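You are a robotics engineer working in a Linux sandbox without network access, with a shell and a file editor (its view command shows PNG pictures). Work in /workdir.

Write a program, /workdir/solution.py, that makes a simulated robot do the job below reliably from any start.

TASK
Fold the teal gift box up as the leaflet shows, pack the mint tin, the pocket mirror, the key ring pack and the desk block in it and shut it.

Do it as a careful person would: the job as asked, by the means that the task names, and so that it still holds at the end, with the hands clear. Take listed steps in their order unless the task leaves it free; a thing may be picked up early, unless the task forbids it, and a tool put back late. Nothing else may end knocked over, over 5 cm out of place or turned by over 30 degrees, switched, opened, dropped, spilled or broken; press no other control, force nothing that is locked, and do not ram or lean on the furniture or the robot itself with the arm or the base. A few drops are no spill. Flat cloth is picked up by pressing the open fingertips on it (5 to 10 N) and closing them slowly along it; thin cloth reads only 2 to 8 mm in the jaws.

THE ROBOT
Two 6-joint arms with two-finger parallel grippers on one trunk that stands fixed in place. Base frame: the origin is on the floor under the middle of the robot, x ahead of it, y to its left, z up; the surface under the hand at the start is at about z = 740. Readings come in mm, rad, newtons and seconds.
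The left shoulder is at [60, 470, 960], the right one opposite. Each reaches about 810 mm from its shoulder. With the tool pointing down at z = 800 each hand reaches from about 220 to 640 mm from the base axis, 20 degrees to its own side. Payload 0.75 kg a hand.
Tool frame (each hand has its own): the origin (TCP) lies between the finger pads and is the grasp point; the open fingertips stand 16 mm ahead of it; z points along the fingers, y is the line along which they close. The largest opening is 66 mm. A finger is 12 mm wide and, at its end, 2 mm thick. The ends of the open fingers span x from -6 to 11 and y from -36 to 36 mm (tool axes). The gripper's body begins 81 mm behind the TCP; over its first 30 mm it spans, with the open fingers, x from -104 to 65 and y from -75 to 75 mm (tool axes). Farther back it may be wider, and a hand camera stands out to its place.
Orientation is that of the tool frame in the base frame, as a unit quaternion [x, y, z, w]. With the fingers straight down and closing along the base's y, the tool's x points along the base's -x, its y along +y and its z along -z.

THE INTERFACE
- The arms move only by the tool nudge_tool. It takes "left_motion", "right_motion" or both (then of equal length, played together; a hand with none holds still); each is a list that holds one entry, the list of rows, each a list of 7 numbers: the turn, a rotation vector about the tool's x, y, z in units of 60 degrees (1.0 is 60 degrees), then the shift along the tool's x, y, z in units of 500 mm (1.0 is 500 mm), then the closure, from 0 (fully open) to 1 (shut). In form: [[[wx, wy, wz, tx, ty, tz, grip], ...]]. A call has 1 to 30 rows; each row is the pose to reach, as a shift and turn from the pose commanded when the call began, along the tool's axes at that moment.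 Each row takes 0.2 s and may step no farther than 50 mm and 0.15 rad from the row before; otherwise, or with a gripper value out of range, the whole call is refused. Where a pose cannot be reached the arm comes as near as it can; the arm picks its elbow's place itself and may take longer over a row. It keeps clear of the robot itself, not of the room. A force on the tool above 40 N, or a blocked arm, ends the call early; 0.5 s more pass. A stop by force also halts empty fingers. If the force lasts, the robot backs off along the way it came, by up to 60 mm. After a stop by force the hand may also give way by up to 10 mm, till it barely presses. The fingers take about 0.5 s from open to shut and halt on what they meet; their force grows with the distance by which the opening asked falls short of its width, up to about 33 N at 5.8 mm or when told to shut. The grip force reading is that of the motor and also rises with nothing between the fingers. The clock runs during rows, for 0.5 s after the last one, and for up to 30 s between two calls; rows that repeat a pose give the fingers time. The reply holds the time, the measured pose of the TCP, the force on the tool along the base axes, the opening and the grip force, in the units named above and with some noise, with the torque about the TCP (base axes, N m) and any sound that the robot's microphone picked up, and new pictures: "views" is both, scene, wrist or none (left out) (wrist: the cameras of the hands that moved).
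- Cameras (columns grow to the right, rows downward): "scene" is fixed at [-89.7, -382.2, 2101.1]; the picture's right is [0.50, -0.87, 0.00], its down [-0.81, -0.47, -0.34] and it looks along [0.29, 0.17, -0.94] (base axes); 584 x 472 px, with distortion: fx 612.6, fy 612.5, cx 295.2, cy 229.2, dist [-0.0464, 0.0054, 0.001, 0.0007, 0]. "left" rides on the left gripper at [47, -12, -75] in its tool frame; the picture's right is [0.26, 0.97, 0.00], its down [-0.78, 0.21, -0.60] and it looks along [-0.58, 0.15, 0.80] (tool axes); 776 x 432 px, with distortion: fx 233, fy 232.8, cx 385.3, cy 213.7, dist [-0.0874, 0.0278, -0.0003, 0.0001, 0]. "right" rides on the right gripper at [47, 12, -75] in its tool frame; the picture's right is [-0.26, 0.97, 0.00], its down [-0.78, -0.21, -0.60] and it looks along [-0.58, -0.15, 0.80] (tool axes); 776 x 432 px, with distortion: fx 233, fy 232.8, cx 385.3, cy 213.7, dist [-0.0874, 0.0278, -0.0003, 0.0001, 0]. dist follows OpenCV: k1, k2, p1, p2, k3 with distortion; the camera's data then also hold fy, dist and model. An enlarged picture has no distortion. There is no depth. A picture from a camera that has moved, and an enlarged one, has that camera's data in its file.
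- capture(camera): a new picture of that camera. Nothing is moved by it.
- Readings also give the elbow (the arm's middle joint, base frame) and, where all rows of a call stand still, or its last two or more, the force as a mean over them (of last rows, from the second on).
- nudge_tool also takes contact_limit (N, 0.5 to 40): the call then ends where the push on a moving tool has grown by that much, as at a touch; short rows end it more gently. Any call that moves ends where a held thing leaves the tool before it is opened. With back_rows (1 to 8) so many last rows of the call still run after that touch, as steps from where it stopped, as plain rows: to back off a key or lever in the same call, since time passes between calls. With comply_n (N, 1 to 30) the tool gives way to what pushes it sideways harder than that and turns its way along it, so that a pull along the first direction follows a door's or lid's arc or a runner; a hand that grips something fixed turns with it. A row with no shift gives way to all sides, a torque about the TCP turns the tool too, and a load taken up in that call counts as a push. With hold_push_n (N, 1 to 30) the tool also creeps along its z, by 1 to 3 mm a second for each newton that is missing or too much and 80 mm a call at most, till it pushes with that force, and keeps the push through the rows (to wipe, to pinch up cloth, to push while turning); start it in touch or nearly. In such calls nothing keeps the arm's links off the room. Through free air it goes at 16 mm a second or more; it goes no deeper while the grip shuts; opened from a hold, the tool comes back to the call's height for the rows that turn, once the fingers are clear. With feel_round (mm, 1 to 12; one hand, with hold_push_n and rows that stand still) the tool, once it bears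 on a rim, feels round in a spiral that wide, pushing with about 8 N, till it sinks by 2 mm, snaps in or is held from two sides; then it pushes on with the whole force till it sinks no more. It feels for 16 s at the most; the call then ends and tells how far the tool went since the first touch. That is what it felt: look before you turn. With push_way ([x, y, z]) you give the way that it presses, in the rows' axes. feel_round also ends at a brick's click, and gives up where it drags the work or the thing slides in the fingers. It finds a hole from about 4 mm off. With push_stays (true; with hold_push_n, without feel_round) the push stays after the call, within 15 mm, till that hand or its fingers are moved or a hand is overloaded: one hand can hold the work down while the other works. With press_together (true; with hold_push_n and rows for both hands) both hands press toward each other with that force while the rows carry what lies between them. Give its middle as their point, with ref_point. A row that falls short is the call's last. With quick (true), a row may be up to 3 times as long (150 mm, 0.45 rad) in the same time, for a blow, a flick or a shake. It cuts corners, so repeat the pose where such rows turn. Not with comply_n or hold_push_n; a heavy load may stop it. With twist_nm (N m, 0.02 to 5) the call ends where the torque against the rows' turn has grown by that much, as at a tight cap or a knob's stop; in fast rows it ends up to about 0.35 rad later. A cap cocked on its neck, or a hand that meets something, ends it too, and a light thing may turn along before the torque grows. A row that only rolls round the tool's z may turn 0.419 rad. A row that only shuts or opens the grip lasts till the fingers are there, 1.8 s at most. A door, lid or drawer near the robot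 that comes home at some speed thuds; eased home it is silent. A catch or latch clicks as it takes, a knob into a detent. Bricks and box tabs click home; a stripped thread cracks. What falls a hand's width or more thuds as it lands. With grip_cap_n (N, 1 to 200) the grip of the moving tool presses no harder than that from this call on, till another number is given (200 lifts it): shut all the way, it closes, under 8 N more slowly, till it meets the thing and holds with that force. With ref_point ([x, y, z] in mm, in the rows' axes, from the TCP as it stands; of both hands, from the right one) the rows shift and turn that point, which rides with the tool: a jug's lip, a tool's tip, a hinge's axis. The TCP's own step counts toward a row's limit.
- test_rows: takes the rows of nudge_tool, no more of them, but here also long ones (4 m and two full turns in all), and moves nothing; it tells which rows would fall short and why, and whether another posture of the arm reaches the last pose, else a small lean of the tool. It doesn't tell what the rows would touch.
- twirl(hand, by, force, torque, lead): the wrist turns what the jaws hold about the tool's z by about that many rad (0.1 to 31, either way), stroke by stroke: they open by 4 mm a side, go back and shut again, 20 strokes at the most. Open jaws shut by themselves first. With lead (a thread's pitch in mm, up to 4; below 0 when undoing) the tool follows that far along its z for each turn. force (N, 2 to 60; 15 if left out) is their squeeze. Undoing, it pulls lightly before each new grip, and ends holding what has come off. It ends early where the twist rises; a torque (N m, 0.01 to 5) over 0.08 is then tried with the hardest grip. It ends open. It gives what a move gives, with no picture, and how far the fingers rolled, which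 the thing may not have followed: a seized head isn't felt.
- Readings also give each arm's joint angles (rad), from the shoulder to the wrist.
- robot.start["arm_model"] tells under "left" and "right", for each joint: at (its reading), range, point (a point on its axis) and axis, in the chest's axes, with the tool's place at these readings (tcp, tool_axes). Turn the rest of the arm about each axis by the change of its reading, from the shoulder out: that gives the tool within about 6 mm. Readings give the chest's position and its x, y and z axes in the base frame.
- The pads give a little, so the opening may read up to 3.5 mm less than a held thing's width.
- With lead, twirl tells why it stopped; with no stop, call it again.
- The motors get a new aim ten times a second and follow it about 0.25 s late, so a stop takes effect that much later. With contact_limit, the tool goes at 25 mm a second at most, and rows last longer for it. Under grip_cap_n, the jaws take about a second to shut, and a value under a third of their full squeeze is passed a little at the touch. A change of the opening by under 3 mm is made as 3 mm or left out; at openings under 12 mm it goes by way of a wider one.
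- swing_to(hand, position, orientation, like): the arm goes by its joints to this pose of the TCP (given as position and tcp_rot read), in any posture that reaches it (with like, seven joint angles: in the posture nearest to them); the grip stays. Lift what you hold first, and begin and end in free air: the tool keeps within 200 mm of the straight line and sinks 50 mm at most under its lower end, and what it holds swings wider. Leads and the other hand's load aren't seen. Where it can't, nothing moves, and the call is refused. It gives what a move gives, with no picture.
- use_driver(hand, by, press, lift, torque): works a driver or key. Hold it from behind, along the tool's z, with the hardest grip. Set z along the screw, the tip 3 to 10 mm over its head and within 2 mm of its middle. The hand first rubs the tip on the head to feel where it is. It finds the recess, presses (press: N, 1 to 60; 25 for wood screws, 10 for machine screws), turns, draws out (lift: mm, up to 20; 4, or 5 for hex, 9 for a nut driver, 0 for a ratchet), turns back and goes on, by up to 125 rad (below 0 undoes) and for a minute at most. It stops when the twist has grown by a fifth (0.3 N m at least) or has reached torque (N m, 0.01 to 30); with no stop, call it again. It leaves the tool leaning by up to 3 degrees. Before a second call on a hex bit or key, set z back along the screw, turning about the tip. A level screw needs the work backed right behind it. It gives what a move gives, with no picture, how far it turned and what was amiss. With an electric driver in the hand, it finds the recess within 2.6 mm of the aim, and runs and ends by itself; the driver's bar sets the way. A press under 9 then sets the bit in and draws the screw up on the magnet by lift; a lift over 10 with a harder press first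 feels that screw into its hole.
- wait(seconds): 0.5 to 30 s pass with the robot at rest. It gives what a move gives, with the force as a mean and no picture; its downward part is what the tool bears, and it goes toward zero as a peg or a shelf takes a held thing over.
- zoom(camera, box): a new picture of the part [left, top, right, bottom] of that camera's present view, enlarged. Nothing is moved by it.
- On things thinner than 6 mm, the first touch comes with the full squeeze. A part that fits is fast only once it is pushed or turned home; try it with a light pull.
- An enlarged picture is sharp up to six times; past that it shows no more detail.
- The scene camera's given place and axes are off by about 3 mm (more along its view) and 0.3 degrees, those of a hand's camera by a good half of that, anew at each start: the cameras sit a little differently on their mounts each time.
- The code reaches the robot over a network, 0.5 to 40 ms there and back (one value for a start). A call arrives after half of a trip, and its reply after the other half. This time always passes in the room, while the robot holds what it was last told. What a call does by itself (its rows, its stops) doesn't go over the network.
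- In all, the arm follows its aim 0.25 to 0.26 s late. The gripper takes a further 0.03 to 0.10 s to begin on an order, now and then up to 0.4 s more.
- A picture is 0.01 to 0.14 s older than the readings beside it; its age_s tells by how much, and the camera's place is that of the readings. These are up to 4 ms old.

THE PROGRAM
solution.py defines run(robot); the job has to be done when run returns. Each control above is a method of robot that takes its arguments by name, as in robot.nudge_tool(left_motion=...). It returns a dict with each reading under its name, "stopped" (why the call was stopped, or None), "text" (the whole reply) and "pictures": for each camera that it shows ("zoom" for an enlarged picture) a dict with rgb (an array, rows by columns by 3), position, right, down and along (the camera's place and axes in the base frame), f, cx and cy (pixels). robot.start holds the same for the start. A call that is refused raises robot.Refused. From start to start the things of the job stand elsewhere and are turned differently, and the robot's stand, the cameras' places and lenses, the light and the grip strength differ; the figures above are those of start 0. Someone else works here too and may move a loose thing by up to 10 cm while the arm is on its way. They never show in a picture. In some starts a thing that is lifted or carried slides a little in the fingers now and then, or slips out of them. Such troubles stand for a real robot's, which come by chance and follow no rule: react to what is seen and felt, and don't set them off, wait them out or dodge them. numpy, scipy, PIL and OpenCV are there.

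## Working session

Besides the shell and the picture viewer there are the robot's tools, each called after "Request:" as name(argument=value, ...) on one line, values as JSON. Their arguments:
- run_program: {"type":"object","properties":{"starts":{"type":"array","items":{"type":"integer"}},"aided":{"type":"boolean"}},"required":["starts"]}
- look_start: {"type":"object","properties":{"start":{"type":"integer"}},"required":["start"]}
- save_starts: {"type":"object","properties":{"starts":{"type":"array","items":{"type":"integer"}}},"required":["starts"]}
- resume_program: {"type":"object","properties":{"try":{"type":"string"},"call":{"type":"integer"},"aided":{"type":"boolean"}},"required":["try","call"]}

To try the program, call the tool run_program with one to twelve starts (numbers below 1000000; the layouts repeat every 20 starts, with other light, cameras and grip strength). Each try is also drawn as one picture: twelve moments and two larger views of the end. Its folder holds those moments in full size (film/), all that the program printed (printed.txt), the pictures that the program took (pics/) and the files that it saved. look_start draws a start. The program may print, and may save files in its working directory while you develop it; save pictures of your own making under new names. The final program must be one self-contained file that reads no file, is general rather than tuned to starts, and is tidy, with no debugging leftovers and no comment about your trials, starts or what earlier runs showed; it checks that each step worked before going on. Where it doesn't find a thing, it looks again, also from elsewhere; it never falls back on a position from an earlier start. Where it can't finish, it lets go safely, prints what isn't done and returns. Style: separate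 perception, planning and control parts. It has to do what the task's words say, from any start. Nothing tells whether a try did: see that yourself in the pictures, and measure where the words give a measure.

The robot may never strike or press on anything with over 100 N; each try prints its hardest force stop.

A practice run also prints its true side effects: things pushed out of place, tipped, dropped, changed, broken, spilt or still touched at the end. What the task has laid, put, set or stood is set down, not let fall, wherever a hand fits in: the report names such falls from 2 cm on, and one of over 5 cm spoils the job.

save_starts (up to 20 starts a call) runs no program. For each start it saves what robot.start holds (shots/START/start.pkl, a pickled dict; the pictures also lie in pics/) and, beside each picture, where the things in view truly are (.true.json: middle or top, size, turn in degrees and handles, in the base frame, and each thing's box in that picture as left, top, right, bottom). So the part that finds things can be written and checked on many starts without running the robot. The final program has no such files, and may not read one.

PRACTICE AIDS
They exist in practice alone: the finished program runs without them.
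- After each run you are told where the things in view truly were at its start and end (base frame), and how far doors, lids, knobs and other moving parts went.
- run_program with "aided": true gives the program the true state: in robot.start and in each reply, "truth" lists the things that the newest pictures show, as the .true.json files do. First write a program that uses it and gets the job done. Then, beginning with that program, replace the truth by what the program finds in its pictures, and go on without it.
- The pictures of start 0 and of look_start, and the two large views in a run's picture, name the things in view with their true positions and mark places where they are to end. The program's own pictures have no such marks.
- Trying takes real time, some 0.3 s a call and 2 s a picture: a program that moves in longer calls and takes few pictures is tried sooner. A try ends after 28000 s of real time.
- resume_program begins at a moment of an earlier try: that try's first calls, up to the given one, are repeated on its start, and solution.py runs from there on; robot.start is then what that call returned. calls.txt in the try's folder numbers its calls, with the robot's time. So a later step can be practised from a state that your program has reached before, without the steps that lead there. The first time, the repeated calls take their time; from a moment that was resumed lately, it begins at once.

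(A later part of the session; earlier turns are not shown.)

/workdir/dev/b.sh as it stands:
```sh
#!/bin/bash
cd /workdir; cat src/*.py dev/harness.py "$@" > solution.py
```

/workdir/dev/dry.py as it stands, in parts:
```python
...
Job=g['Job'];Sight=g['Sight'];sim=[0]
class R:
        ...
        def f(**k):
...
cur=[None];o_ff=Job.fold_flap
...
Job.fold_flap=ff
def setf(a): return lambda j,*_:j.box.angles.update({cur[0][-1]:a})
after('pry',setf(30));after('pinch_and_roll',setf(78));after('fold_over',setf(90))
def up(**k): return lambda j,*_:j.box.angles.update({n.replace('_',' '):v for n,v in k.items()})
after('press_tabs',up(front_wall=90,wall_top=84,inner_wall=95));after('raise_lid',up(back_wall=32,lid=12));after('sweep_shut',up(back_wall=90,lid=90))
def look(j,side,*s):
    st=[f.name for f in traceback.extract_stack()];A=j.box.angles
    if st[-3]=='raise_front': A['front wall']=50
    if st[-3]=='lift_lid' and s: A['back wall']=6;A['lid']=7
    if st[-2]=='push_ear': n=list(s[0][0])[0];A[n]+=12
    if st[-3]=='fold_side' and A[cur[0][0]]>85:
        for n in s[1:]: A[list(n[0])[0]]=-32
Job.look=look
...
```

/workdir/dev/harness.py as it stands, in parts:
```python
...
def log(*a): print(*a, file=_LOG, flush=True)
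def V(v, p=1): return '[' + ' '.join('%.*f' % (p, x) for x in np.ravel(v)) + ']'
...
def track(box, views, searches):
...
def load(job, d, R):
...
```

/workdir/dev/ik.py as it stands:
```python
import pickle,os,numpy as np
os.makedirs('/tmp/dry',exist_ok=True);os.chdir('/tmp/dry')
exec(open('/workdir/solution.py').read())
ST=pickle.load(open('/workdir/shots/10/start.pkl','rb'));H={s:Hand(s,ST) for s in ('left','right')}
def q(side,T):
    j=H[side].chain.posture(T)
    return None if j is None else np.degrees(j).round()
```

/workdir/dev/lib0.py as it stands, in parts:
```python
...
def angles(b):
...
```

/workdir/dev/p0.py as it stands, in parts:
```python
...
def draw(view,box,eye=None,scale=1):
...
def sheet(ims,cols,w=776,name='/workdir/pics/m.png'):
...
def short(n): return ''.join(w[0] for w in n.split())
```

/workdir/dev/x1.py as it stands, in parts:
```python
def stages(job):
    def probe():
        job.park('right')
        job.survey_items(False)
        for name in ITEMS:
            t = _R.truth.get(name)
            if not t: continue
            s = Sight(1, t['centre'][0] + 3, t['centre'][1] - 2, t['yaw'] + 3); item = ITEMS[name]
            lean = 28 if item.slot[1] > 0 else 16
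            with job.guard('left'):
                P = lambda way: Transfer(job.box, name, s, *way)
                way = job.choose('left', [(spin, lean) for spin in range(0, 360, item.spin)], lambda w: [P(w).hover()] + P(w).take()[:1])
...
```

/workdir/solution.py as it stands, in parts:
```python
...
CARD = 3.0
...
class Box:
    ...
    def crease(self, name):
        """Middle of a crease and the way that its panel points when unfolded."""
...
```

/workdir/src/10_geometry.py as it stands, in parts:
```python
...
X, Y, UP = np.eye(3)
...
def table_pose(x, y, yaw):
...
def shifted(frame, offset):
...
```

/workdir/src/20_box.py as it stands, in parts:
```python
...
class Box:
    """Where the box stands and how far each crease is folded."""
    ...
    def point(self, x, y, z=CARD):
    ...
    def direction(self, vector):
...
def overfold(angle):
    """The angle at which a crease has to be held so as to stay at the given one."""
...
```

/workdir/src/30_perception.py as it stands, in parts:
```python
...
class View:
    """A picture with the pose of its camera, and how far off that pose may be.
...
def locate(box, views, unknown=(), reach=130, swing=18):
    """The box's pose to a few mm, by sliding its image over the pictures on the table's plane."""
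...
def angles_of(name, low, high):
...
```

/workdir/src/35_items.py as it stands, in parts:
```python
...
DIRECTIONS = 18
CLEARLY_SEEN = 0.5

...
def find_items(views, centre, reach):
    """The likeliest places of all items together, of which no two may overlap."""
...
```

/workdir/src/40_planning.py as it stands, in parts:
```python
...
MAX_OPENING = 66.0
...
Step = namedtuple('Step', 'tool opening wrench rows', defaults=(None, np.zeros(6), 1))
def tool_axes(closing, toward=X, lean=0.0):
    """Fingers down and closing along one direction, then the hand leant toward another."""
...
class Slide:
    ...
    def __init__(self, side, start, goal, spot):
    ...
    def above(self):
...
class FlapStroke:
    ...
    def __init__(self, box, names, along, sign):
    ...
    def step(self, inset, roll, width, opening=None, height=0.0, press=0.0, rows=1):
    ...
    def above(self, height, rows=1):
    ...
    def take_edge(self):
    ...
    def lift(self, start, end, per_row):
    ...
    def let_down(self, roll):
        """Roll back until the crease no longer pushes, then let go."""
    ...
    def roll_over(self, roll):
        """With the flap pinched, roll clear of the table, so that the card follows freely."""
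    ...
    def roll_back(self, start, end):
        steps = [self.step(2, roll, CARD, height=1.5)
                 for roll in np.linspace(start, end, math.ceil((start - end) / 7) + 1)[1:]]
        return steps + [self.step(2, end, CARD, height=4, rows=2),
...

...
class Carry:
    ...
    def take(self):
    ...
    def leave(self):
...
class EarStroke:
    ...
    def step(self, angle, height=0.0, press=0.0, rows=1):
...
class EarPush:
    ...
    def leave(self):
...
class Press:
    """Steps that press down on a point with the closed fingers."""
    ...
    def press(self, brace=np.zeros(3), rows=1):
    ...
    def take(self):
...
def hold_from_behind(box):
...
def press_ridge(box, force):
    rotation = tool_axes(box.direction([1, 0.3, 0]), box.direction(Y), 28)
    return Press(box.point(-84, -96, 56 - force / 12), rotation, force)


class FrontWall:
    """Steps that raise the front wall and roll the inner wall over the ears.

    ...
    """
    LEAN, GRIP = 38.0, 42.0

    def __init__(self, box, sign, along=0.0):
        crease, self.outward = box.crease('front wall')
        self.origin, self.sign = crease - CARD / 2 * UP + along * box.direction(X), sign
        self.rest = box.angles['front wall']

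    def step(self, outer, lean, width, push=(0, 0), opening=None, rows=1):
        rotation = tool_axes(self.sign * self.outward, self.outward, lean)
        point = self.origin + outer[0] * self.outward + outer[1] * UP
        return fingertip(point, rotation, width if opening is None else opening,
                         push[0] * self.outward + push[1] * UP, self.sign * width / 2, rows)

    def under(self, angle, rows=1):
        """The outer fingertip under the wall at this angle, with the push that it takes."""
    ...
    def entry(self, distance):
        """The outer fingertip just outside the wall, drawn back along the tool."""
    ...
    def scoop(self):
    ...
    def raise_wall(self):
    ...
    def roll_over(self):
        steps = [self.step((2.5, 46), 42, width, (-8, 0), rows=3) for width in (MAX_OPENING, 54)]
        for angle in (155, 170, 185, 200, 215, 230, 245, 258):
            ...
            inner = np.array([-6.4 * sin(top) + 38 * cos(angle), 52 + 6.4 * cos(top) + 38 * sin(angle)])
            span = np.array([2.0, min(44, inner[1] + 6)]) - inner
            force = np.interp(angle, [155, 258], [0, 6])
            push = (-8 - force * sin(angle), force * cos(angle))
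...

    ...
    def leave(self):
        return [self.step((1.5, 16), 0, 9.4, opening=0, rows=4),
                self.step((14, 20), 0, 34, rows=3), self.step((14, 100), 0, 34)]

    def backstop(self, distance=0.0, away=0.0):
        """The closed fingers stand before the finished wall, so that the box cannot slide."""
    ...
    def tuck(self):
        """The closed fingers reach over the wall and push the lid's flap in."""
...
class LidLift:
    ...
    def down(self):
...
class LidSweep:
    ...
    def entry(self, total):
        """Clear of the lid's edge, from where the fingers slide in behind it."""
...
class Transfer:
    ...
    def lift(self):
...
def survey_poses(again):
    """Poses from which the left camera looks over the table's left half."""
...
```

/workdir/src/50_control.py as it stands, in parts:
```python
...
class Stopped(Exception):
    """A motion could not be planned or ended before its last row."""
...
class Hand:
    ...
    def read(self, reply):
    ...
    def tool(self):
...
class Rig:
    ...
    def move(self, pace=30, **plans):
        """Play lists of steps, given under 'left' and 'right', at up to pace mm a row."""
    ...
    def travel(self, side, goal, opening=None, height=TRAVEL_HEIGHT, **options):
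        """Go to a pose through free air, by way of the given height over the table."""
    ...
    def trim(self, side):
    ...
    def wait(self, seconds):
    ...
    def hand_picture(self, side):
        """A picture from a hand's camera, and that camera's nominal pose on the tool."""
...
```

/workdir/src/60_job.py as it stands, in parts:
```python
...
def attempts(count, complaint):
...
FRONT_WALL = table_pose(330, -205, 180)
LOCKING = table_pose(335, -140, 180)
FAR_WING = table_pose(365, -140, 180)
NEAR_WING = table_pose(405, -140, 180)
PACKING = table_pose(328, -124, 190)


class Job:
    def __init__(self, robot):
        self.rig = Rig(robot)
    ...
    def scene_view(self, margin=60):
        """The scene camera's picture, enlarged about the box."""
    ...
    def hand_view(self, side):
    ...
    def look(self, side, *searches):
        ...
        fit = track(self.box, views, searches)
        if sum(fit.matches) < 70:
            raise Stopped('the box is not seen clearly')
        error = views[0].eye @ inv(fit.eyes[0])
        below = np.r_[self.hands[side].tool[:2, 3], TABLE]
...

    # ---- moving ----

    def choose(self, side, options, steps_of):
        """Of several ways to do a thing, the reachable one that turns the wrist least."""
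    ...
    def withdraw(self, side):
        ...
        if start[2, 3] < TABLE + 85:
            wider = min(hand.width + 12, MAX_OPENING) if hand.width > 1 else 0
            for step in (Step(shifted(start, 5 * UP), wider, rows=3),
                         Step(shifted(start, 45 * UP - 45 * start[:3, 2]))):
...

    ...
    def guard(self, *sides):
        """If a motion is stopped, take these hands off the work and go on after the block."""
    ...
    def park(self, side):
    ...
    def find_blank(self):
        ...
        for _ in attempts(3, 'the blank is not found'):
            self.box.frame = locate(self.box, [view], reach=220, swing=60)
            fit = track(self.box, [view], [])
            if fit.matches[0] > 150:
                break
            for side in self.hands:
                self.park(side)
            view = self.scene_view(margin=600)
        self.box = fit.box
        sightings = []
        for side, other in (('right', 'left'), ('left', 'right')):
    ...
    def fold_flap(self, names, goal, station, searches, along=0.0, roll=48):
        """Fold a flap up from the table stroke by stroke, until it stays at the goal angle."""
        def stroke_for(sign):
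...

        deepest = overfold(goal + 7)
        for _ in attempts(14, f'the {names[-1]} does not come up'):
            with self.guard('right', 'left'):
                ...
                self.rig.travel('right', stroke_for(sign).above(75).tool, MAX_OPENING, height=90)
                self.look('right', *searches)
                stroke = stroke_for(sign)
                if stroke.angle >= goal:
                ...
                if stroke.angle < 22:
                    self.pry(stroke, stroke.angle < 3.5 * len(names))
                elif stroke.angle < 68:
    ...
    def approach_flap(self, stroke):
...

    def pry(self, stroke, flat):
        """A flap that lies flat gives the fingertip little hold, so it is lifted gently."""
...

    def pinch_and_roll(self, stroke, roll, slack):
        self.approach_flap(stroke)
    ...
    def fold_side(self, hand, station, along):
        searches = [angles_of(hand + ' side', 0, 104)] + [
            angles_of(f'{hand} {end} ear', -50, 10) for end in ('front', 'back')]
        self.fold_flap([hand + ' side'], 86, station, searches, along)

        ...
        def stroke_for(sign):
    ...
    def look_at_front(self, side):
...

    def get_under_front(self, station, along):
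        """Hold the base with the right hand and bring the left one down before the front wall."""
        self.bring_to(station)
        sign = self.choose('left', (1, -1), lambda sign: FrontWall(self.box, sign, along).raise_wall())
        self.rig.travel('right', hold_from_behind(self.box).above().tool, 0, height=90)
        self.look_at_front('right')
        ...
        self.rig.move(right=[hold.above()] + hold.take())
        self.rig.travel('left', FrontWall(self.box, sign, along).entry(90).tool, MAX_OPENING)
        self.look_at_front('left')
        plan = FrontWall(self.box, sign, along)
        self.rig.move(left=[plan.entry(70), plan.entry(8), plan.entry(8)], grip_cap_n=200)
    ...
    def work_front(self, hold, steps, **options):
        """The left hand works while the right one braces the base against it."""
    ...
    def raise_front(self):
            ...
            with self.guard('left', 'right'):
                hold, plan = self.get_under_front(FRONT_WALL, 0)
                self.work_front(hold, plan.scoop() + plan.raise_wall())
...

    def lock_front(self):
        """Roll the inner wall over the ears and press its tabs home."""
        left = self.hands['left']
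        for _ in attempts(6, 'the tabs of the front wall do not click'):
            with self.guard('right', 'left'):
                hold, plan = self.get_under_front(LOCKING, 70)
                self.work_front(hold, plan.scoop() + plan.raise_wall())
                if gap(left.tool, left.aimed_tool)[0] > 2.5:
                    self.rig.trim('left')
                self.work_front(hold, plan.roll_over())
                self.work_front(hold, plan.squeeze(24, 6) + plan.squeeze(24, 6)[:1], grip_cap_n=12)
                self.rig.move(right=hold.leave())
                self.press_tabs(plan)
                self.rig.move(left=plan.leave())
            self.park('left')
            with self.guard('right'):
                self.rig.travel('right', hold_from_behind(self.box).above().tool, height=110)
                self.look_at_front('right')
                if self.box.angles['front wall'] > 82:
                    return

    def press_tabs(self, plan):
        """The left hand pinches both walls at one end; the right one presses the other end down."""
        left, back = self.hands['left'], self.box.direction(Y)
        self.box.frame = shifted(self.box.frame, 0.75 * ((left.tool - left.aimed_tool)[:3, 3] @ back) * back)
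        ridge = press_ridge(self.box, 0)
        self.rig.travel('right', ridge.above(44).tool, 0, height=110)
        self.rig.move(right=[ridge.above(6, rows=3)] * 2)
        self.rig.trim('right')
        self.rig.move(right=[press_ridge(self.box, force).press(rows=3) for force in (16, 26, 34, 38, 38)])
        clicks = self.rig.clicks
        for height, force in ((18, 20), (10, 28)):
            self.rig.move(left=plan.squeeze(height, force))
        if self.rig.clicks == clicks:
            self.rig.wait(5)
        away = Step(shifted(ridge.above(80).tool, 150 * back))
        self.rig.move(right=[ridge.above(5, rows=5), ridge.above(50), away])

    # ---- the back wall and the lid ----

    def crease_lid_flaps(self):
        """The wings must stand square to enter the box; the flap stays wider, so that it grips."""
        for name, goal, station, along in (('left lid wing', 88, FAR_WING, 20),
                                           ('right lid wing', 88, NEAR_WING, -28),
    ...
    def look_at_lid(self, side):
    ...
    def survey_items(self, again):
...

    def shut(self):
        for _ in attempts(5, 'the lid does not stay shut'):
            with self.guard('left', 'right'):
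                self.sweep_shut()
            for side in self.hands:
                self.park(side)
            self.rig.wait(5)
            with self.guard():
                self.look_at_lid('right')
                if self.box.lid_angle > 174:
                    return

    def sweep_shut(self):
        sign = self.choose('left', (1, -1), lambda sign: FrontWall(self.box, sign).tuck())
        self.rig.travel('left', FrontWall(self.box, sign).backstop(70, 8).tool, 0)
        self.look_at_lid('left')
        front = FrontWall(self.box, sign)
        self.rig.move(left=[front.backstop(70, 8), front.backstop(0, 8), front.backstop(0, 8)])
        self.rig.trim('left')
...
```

```bash
cd /workdir && ls runs/058_start14/film; sed -n '335,362p' runs/058_start14/calls.txt | cut -c1-150; ls runs/058_start14/pics | grep -E "^(3[4-9]|4[0-7])" | grep png | tr '\n' ' '
```

```text
00_0s.png
01_40s.png
02_76s.png
03_102s.png
04_146s.png
05_209s.png
06_298s.png
07_418s.png
08_585s.png
09_696s.png
10_818s.png
11_928s.png
335 656.5 s nudge_tool
336 656.5 s capture
337 656.5 s zoom
338 658.7 s nudge_tool
339 659.4 s nudge_tool
340 663.0 s nudge_tool
341 663.7 s nudge_tool
342 670.3 s nudge_tool
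343 673.0 s nudge_tool
344 675.9 s nudge_tool
345 677.8 s nudge_tool
346 680.0 s nudge_tool
347 682.2 s nudge_tool
348 683.1 s nudge_tool
349 686.7 s nudge_tool
350 688.8 s nudge_tool
351 691.0 s nudge_tool
352 696.5 s wait
353 699.6 s nudge_tool
354 702.2 s nudge_tool
355 704.8 s nudge_tool
356 706.7 s nudge_tool
357 708.4 s nudge_tool
358 708.5 s capture
359 708.5 s zoom
360 712.3 s nudge_tool
361 712.3 s capture
362 712.4 s zoom
346_right.png 347_zoom.png 349_right.png 350_zoom.png 355_right.png 356_zoom.png 359_left.png 360_zoom.png 369_left.png 370_zoom.png 373_right.png 374_zoom.png 379_right.png 380_zoom.png 384_left.png 385_zoom.png 407_right.png 408_zoom.png 410_right.png 411_zoom.png 416_right.png 417_zoom.png 420_left.png 421_zoom.png 443_right.png 444_zoom.png 446_right.png 447_zoom.png 452_right.png 453_zoom.png 456_left.png 457_zoom.png 478_right.png 479_zoom.png 
```

View /workdir/runs/058_start14/film.png

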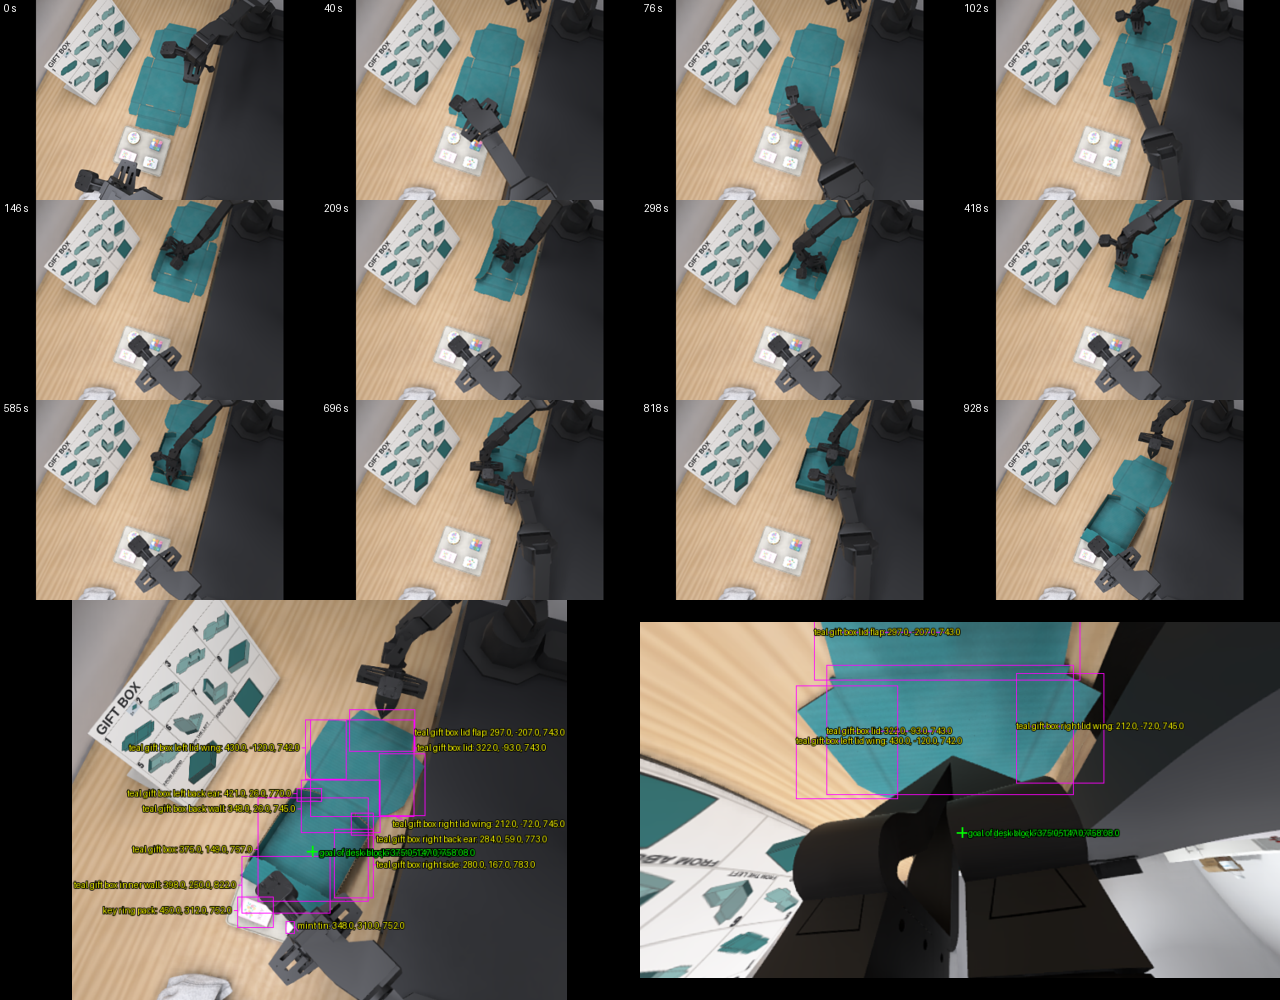

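```bash
cd /workdir && cat >> dev/p0.py <<'E'
def unpack_view(t):
    p,eye,slack=t;p=dict(p);p['rgb']=cv2.imdecode(p['rgb'],1);return View(p,eye,slack)
def load_look(f):
    d=pickle.load(open(f,'rb'));d['views']=[unpack_view(v) for v in d['views']];d['prior']=Box(*d['prior']);d['truth']=Box(*d['truth']);return d
E
cat > /tmp/a.py <<'E'
exec(open('/workdir/dev/p0.py').read())
ims=[]
for n in (66,178):
    d=load_look('/workdir/runs/058_start14/look_%04d.pkl'%n);fit=track(d['prior'],d['views'],d['searches'])
    print({short(k):round(v) for k,v in fit.box.angles.items() if abs(v)>1})
    ims+=[draw(v,fit.box,e) for v,e in zip(d['views'],fit.eyes)]
sheet(ims,2)
E
python3 /tmp/a.py
```

```text
{'ls': 9, 'lfe': -4, 'lbe': 13}
{'rs': 88, 'ls': 89, 'rfe': -22, 'lfe': -23, 'rbe': 10, 'lbe': -20}
```

View /workdir/pics/m.png

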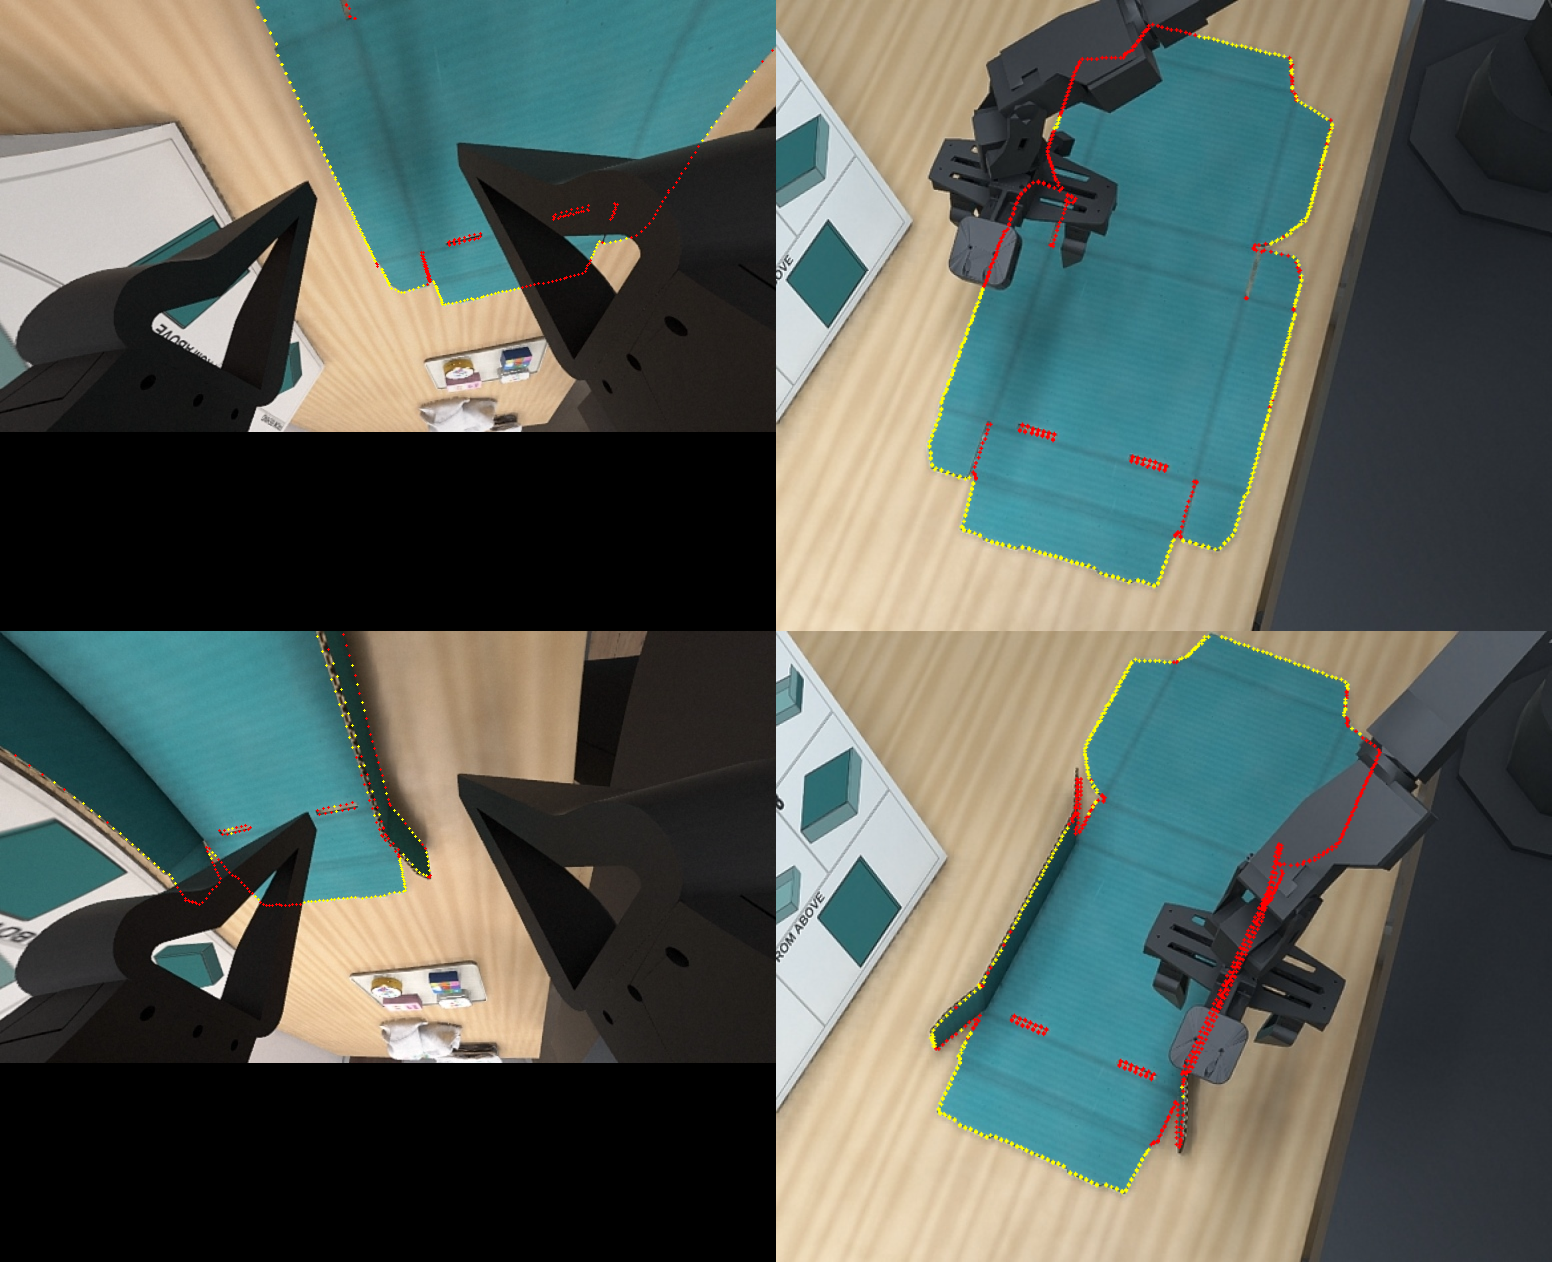

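```bash
cd /workdir && cat > /tmp/ed.py <<'E'
def sub(path, *pairs):
    s = open('/workdir/' + path).read()
    for a, b in zip(pairs[::2], pairs[1::2]):
        assert s.count(a) == 1, (s.count(a), a)
        s = s.replace(a, b)
    open('/workdir/' + path, 'w').write(s)
def between(path, start, end, new):
    s = open('/workdir/' + path).read()
    assert s.count(start) == 1, (s.count(start), start)
    i = s.index(start); j = s.index(end, i + 1) if end else len(s)
    open('/workdir/' + path, 'w').write(s[:i] + new + s[j:])
E
cp /tmp/ed.py dev/ed.py; python3 - <<'E'
exec(open('/workdir/dev/ed.py').read())
P='src/40_planning.py';J='src/60_job.py'
sub(P,"math.ceil((start - end) / 7) + 1","math.ceil((start - end) / 3.5) + 1",
"""    rotation = tool_axes(box.direction([1, 0.3, 0]), box.direction(Y), 28)
    return Press(box.point(-84, -96, 56 - force / 12), rotation, force)""",
"""    rotation = tool_axes(box.direction([1, 0.45, 0]), box.direction(Y), 12)
    return Press(box.point(-83, -95, 56 - force / 12), rotation, force)""",
"LEAN, GRIP = 38.0, 42.0","LEAN, GRIP = 38.0, 38.0",
"self.step((2.5, 46), 42, width","self.step((2.5, 40), 42, width",
"""            span = np.array([2.0, min(44, inner[1] + 6)]) - inner
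""","""            span = np.array([2.0, min(39, inner[1] + 6)]) - inner
""",
"""        return [self.step((1.5, 16), 0, 9.4, opening=0, rows=4),
                self.step((14, 20), 0, 34, rows=3), self.step((14, 100), 0, 34)]""",
"""        \"\"\"Open so wide that the walls are free even if they spring apart.\"\"\"
        return [self.step((1.5, 16), 0, 9.4, opening=0, rows=4),
                self.step((36, 24), 0, MAX_OPENING, rows=5), self.step((36, 110), 0, MAX_OPENING)]""")
sub(J,"LOCKING = table_pose(335, -140, 180)\nFAR_WING = table_pose(365, -140, 180)\n","LOCKING = table_pose(363, -140, 180)\nFAR_WING = table_pose(365, -140, 180)\n",
"""        if sum(fit.matches) < 70:
            raise Stopped('the box is not seen clearly')
""","""        if fit.matches[0] < 30:
            self.search(self.scene_view(margin=600), 70, searches)
            raise Stopped('the box is not where it was')
""",
"""    # ---- moving ----
""","""    def search(self, view, least, searches=()):
        \"\"\"Look for the box all over the table; tell whether so many points of it were seen.\"\"\"
        unknown = [name for options in searches for name in options[0]]
        guess = Box(locate(self.box, [view], unknown, reach=280, swing=60), self.box.angles)
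        fit = track(guess, [view], searches)
        if fit.matches[0] >= least:
            self.box = fit.box
        return fit.matches[0] >= least

    # ---- moving ----
""",
"wider = min(hand.width + 12, MAX_OPENING) if hand.width > 1 else 0\n            for step in (Step(shifted(start, 5 * UP), wider, rows=3),",
"opening = MAX_OPENING if hand.width > 1 else 0\n            for step in (Step(shifted(start, 5 * UP), opening, rows=6),",
"""            self.box.frame = locate(self.box, [view], reach=220, swing=60)
            fit = track(self.box, [view], [])
            if fit.matches[0] > 150:
                break
""","""            if self.search(view, 150):
                break
""","""        self.box = fit.box
        sightings = []""","""        sightings = []""",
"""        deepest = overfold(goal + 7)
""","""        deepest, creased = overfold(goal + 7), False
""","""                self.look('right', *searches)
                stroke = stroke_for(sign)""","""                self.look('right', *searches if creased else ())
                stroke = stroke_for(sign)""",
"self.pry(stroke, stroke.angle < 3.5 * len(names))","creased |= self.pry(stroke, creased)")
between(J,"    def pry(self","    def pinch_and_roll",'''    def pry(self, stroke, creased):
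        """Lift a flap by its edge, gently while it has no crease; tell whether it has one now."""
        self.approach_flap(stroke)
        self.rig.move(right=stroke.take_edge() + stroke.lift(stroke.LEVEL, 3, 2), grip_cap_n=10)
        if creased:
            stages = (3, 20, 3, 17, 0), (20, 47, 2, 20, 6)
        else:
            stages = (3, 10, 1.5, 17, 3), (10, 17, 1, 18, 3), (17, 47, 1.2, 19, 6)
        for start, end, per_row, squeeze, pause in stages:
            self.rig.move(right=stroke.lift(start, end, per_row), pace=45, grip_cap_n=squeeze)
            if stroke.angle < 10 and self.hands['right'].squeeze < 3:
                break
            if pause:
                self.rig.wait(pause)
        self.rig.move(right=stroke.let_down(end), pace=45)
        return end > 17

''')
sub(J,"""        searches = [angles_of(hand + ' side', 0, 104)] + [
            angles_of(f'{hand} {end} ear', -50, 10) for end in ('front', 'back')]
        self.fold_flap([hand + ' side'], 86, station, searches, along)""",
"""        ears = [{f'{hand} {end} ear': float(angle) for end in ('front', 'back')} for angle in range(-50, 3, 2)]
        self.fold_flap([hand + ' side'], 86, station, [angles_of(hand + ' side', 0, 104), ears], along)""",
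"    def get_under_front(self, station, along):","    def get_under_front(self, station, along, sign):",
"        sign = self.choose('left', (1, -1), lambda sign: FrontWall(self.box, sign, along).raise_wall())\n","",
"self.get_under_front(FRONT_WALL, 0)","self.get_under_front(FRONT_WALL, 0, 1)")
between(J,"    def lock_front(self","    # ---- the back wall and the lid",'''    def lock_front(self):
        """Roll the inner wall over the ears and press its tabs home."""
        left = self.hands['left']
        for _ in attempts(6, 'the tabs of the front wall do not click'):
            with self.guard('right', 'left'):
                hold, plan = self.get_under_front(LOCKING, 70, -1)
                self.work_front(hold, plan.scoop() + plan.raise_wall())
                self.work_front(hold, plan.roll_over())
                self.work_front(hold, plan.squeeze(24, 6) + plan.squeeze(24, 6)[:1], grip_cap_n=12)
                if left.width < 12:
                    self.rig.move(right=hold.leave())
                    self.press_tabs(plan)
                    hold = hold_from_behind(self.box)
                    self.rig.travel('right', hold.above().tool, height=110)
                    self.rig.move(right=hold.take())
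                self.rig.move(left=plan.leave())
                self.rig.move(right=hold.leave())
                self.look_at_front('left')
                if self.box.angles['front wall'] > 82:
                    break
            self.park('left')
        self.park('left')

    def feel_ridge(self):
        """Set the right fingertips on top of the doubled front wall; tell whether they stay there."""
        right = self.hands['right']
        self.look('right')
        ridge = press_ridge(self.box, 14)
        self.rig.move(right=[ridge.above(7, rows=3)] * 2)
        self.rig.trim('right')
        self.rig.move(right=[ridge.press(rows=4)] * 2)
        return (right.tool - right.aimed_tool)[2, 3] > -5

    def press_tabs(self, plan):
        """The left hand pinches both walls at one end; the right one presses the other end down."""
        self.box.angles.update(DOUBLED)
        self.rig.travel('right', press_ridge(self.box, 0).above(44).tool, 0, height=110)
        clicks = self.rig.clicks
        for _ in range(3):
            if self.feel_ridge():
                self.rig.move(right=[press_ridge(self.box, force).press(rows=3) for force in (24, 32, 38, 38)])
                for height, force, pause in ((18, 20, 0), (10, 28, 4), (8, 32, 8)):
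                    self.rig.move(left=plan.squeeze(height, force))
                    if self.rig.clicks > clicks:
                        break
                    if pause:
                        self.rig.wait(pause)
            ridge = press_ridge(self.box, 0)
            self.rig.move(right=[ridge.above(5, rows=5), ridge.above(44)])
            if self.rig.clicks > clicks:
                return
            self.rig.move(left=plan.squeeze(24, 6))

''')
sub(J,"PACKING = table_pose(328, -124, 190)\n","""PACKING = table_pose(328, -124, 190)

DOUBLED = {'front wall': 90.0, 'wall top': 58.0, 'inner wall': 121.0,
           'left front ear': 90.0, 'right front ear': 90.0}
""")
between(J,"    def shut(self","        front = FrontWall(self.box, sign)\n        self.rig.move(left=[front.backstop(70",'''    def shut(self):
        for _ in attempts(6, 'the lid does not stay shut'):
            with self.guard('left', 'right'):
                sign = self.choose('left', (1, -1), lambda sign: FrontWall(self.box, sign).tuck())
                self.rig.travel('left', FrontWall(self.box, sign).backstop(70, 8).tool, 0)
                self.look_at_lid('left')
                if self.box.lid_angle > 174:
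                    break
                self.sweep_shut(sign)
                self.park('right')
                self.rig.wait(5)
        self.park('left')

    def sweep_shut(self, sign):
''')
sub('src/35_items.py',"CLEARLY_SEEN = 0.5","CLEARLY_SEEN = 0.42")
sub('dev/x1.py',"        job.survey_items(False)\n","""        V_ = []
        for goal in survey_poses(False):
            job.rig.travel('left', goal, MAX_OPENING); V_.append(job.hand_view('left'))
        find_items(V_, (400, 90), 290)
""")
E
cat >> dev/x1.py <<'E'
def peek(job, tag, names=('front wall', 'wall top', 'inner wall', 'left side', 'right side', 'left front ear', 'right front ear'), side=None):
    if 'DRY' in globals(): return
    R = job.rig.robot; R.truth = {}
    job.scene_view()
    if side: job.rig.hand_picture(side)
    T = R.truth; log('   c%d %s' % (R.n, tag), *['%s=%.0f' % (short(n), T[n]['now']) for n in names if n in T], T['']['centre'] if '' in T else '', *['%s e%s F%.0f w%.1f' % (s[0], V((h.tool - h.aimed_tool)[:3, 3], 0), h.force[2], h.width) for s, h in job.hands.items()])
def after(name, f):
    o = getattr(Job, name)
    def w(j, *a, **k):
        x = o(j, *a, **k); f(j, x, *a); return x
    w.__name__ = name; setattr(Job, name, w)
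after('work_front', lambda j, x, *a: peek(j, 'front', side='left'))
after('feel_ridge', lambda j, x: peek(j, 'ridge %s' % x, side='right'))
E
sed -i "s/^after('press_tabs'.*/after('press_tabs',up(front_wall=90,wall_top=84,inner_wall=95));after('raise_lid',up(back_wall=32,lid=12));after('sweep_shut',up(back_wall=90,lid=90))\nif 'log' in g: g['_R']=type('T',(),{})/" dev/dry.py; sed -i "/^if 'log' in g/d" dev/dry.py
python3 - <<'E'
exec(open('/workdir/dev/ed.py').read())
sub('dev/dry.py',"def setf(a): return lambda j,*_:j.box.angles.update({cur[0][-1]:a})","def setf(a): return lambda j,*_:j.box.angles.update({cur[0][-1]:a})\no_ft=Job.feel_ridge\ndef ft(j): x=o_ft(j);j.rig.clicks+=1;return x\nJob.feel_ridge=ft",
"if st[-3]=='fold_side' and A[cur[0][0]]>85:\n        for n in s[1:]: A[list(n[0])[0]]=-32","if st[-3]=='fold_side' and A[cur[0][0]]>85:\n        for n in s[1][0]: A[n]=-22")
E
dev/b.sh dev/x1.py; for s in 3 14 17; do python3 dev/dry.py $s 2>&1 | tail -4 | cut -c1-500; done
```

```text
  File "<string>", line 2162, in run
  File "<string>", line 1805, in lock_front
  File "<string>", line 1453, in attempts
GiveUp: the tabs of the front wall do not click
  File "<string>", line 2162, in run
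  File "<string>", line 1805, in lock_front
  File "<string>", line 1453, in attempts
GiveUp: the tabs of the front wall do not click
  File "<string>", line 2162, in run
  File "<string>", line 1805, in lock_front
  File "<string>", line 1453, in attempts
GiveUp: the tabs of the front wall do not click
```

```bash
cd /workdir && grep -v CKPT /tmp/dry/out.txt | head -5 | cut -c1-200; grep -n "lock_front" /tmp/dry/trace.txt | head -8 | cut -c1-150
```

```text
  STOP c154 ['lock_front', 'get_under_front', 'move'] the left hand cannot reach [293.  -7. 809.]
  STOP c162 ['lock_front', 'get_under_front', 'move'] the left hand cannot reach [293.  -7. 809.]
  STOP c170 ['lock_front', 'get_under_front', 'move'] the left hand cannot reach [293.  -7. 809.]
  STOP c178 ['lock_front', 'get_under_front', 'move'] the left hand cannot reach [293.  -7. 809.]
136:c153 lock_front/get_under_front r e[0.0 0.0 0.0] F[-0 0 0] w0.0 s0
142:c161 lock_front/get_under_front r e[0.0 0.0 0.0] F[-0 0 0] w0.0 s0
148:c169 lock_front/get_under_front r e[0.0 0.0 0.0] F[-0 0 0] w0.0 s0
154:c177 lock_front/get_under_front r e[0.0 0.0 0.0] F[-0 0 0] w0.0 s0
160:c185 lock_front/get_under_front r e[0.0 0.0 0.0] F[-0 0 0] w0.0 s0
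166:c193 lock_front/get_under_front r e[0.0 0.0 0.0] F[-0 0 0] w0.0 s0
```

```bash
cd /workdir && cat > /tmp/a.py <<'E'
exec(open('/workdir/dev/ik.py').read())
np.set_printoptions(precision=1,suppress=True)
b=Box(LOCKING);b.angles['front wall']=50
for sign in (1,-1):
    p=FrontWall(b,sign,70)
    print(sign)
    for s in [p.entry(90),p.entry(8),p.under(50),p.under(86)]+p.roll_over()[::3]+p.squeeze(24)[:1]: print('  ',s.tool[:3,3],q('left',s.tool))
E
python3 /tmp/a.py
```

```text
1
   [293.   43.4 873.7] [ 52.  19. 111.  53.  28.  10.]
   [293.   -7.1 809.1] [ 57.  33. 102.  61.  23.   4.]
   [293.  -28.7 803. ] [58. 36. 98. 57. 23.  9.]
   [293.  -50.5 811.8] [60. 38. 92. 50. 24. 18.]
   [293.  -49.8 814. ] [59. 37. 95. 64. 23.  3.]
   [293.  -48.6 805.4] [61. 39. 88. 33. 28. 34.]
   [293.  -54.9 795. ] [66. 57. 48.  0. 75. 66.]
   [293.  -44.5 780.9] [66. 56. 54.  0. 71. 66.]
   [293.  -41.7 780. ] [66. 55. 55.  0. 70. 65.]
-1
   [293.   43.4 873.7] [  52.   19.  111.   53.   28. -170.]
   [293.   -7.1 809.1] None
   [293.  -28.7 803. ] [  58.   36.   98.   57.   23. -171.]
   [293.  -50.5 811.8] [  60.   38.   92.   50.   24. -162.]
   [293.  -49.8 814. ] None
   [293.  -48.6 805.4] [  61.   39.   88.   33.   28. -146.]
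   [293.  -54.9 795. ] [  66.   57.   48.   -0.   75. -114.]
   [293.  -44.5 780.9] [  66.   56.   54.   -0.   71. -114.]
   [293.  -41.7 780. ] [  66.   55.   55.   -0.   70. -115.]
```

```bash
cd /workdir && cat > /tmp/a.py <<'E'
exec(open('/workdir/dev/ik.py').read())
np.set_printoptions(precision=0,suppress=True)
for x,y,yaw in ((363,-140,170),(363,-140,174),(363,-140,186),(363,-140,190),(363,-160,180)):
  b=Box(table_pose(x,y,yaw));b.angles['front wall']=50
  p=FrontWall(b,-1,70)
  Q=[q('left',s.tool) for s in [p.entry(90),p.entry(8),p.under(50),p.under(86)]+p.roll_over()[:4]+p.squeeze(24)[:1]]
  print(x,y,yaw,[None if j is None else int(j[5]) for j in Q],Q[4],p.squeeze(24)[0].tool[:3,3],q('right',press_ridge(b,0).press().tool),b.point(-134,330),b.point(-97,-101))
E
python3 /tmp/a.py
```

```text
363 -140 170 [None, None, None, -174, None, None, None, -161, -127] None [311. -31. 780.] [ 43.  47.  66.   8.  58. -65.] [ 438. -488.  743.] [476. -57. 743.]
363 -140 174 [None, None, None, -170, None, None, None, -156, -122] None [304. -35. 780.] [ 44.  47.  65.   9.  59. -69.] [ 462. -482.  743.] [470. -50. 743.]
363 -140 186 [-160, -168, -162, -150, -169, -173, None, -133, -107] [  62.   36.   96.   63.   16. -169.] [283. -50. 780.] [ 46.  48.  63.  10.  62. -79.] [ 531. -454.  743.] [449. -29. 743.]
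363 -140 190 [-149, -160, -151, -138, -161, -165, None, -122, -102] [  64.   36.   96.   59.   12. -161.] [277. -55. 780.] [ 46.  49.  62.  11.  62. -82.] [ 552. -442.  743.] [441. -24. 743.]
363 -160 180 [-166, -170, -165, -156, -170, -172, None, -141, -114] [  60.   40.   90.   59.   23. -170.] [293. -62. 780.] [ 43.  45.  69.  10.  58. -76.] [ 497. -490.  743.] [460. -59. 743.]
```

```bash
cd /workdir && python3 - <<'E'
exec(open('/workdir/dev/ed.py').read())
P='src/40_planning.py';J='src/60_job.py'
sub(P,"tool_axes(box.direction([1, 0.45, 0]), box.direction(Y), 12)","tool_axes(box.direction([1, 0.5, 0]), box.direction([-0.55, 1, 0]), 21)",
"    def __init__(self, box, sign, along=0.0):\n        crease, self.outward = box.crease('front wall')\n        self.origin, self.sign = crease - CARD / 2 * UP + along * box.direction(X), sign",
"    def __init__(self, box, along=0.0):\n        crease, self.outward = box.crease('front wall')\n        self.origin = crease - CARD / 2 * UP + along * box.direction(X)",
"rotation = tool_axes(self.sign * self.outward, self.outward, lean)\n        point = self.origin + outer","rotation = tool_axes(self.outward, self.outward, lean)\n        point = self.origin + outer",
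"self.sign * width / 2, rows)","width / 2, rows)")
sub(J,"LOCKING = table_pose(363, -140, 180)\nFAR_WING = table_pose(365, -140, 180)\n","LOCKING = table_pose(355, -140, 180)\n","88, FAR_WING, 20","88, LOCKING, 20",
"def get_under_front(self, station, along, sign)","def get_under_front(self, station, along)","FrontWall(self.box, sign, along).entry(90)","FrontWall(self.box, along).entry(90)",
"plan = FrontWall(self.box, sign, along)","plan = FrontWall(self.box, along)","(FRONT_WALL, 0, 1)","(FRONT_WALL, 0)","(LOCKING, 70, -1)","(LOCKING, 70)",
"                sign = self.choose('left', (1, -1), lambda sign: FrontWall(self.box, sign).tuck())\n","","FrontWall(self.box, sign).backstop","FrontWall(self.box).backstop",
"self.sweep_shut(sign)","self.sweep_shut()","def sweep_shut(self, sign)","def sweep_shut(self)","front = FrontWall(self.box, sign)","front = FrontWall(self.box)")
E
dev/b.sh dev/x1.py; for s in 3 14 17; do python3 dev/dry.py $s 2>&1 | tail -1 | cut -c1-300; done; grep -n "sign = .*FrontWall\|FrontWall(" runs/057_start10/solution.py | tail -4 | cut -c1-160
```

```text
3 sim 824 ['\n', 'DONE\n']
14 sim 827 ['\n', 'DONE\n']
17 sim 823 ['\n', 'DONE\n']
1010:        sign = self.choose('left', (1, -1), lambda sign: FrontWall(self.box, sign).raise_wall())
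1014:        self.rig.travel('left', FrontWall(self.box, sign).entry(90).tool, MAX_OPENING)
1016:        plan = FrontWall(self.box, sign)
```

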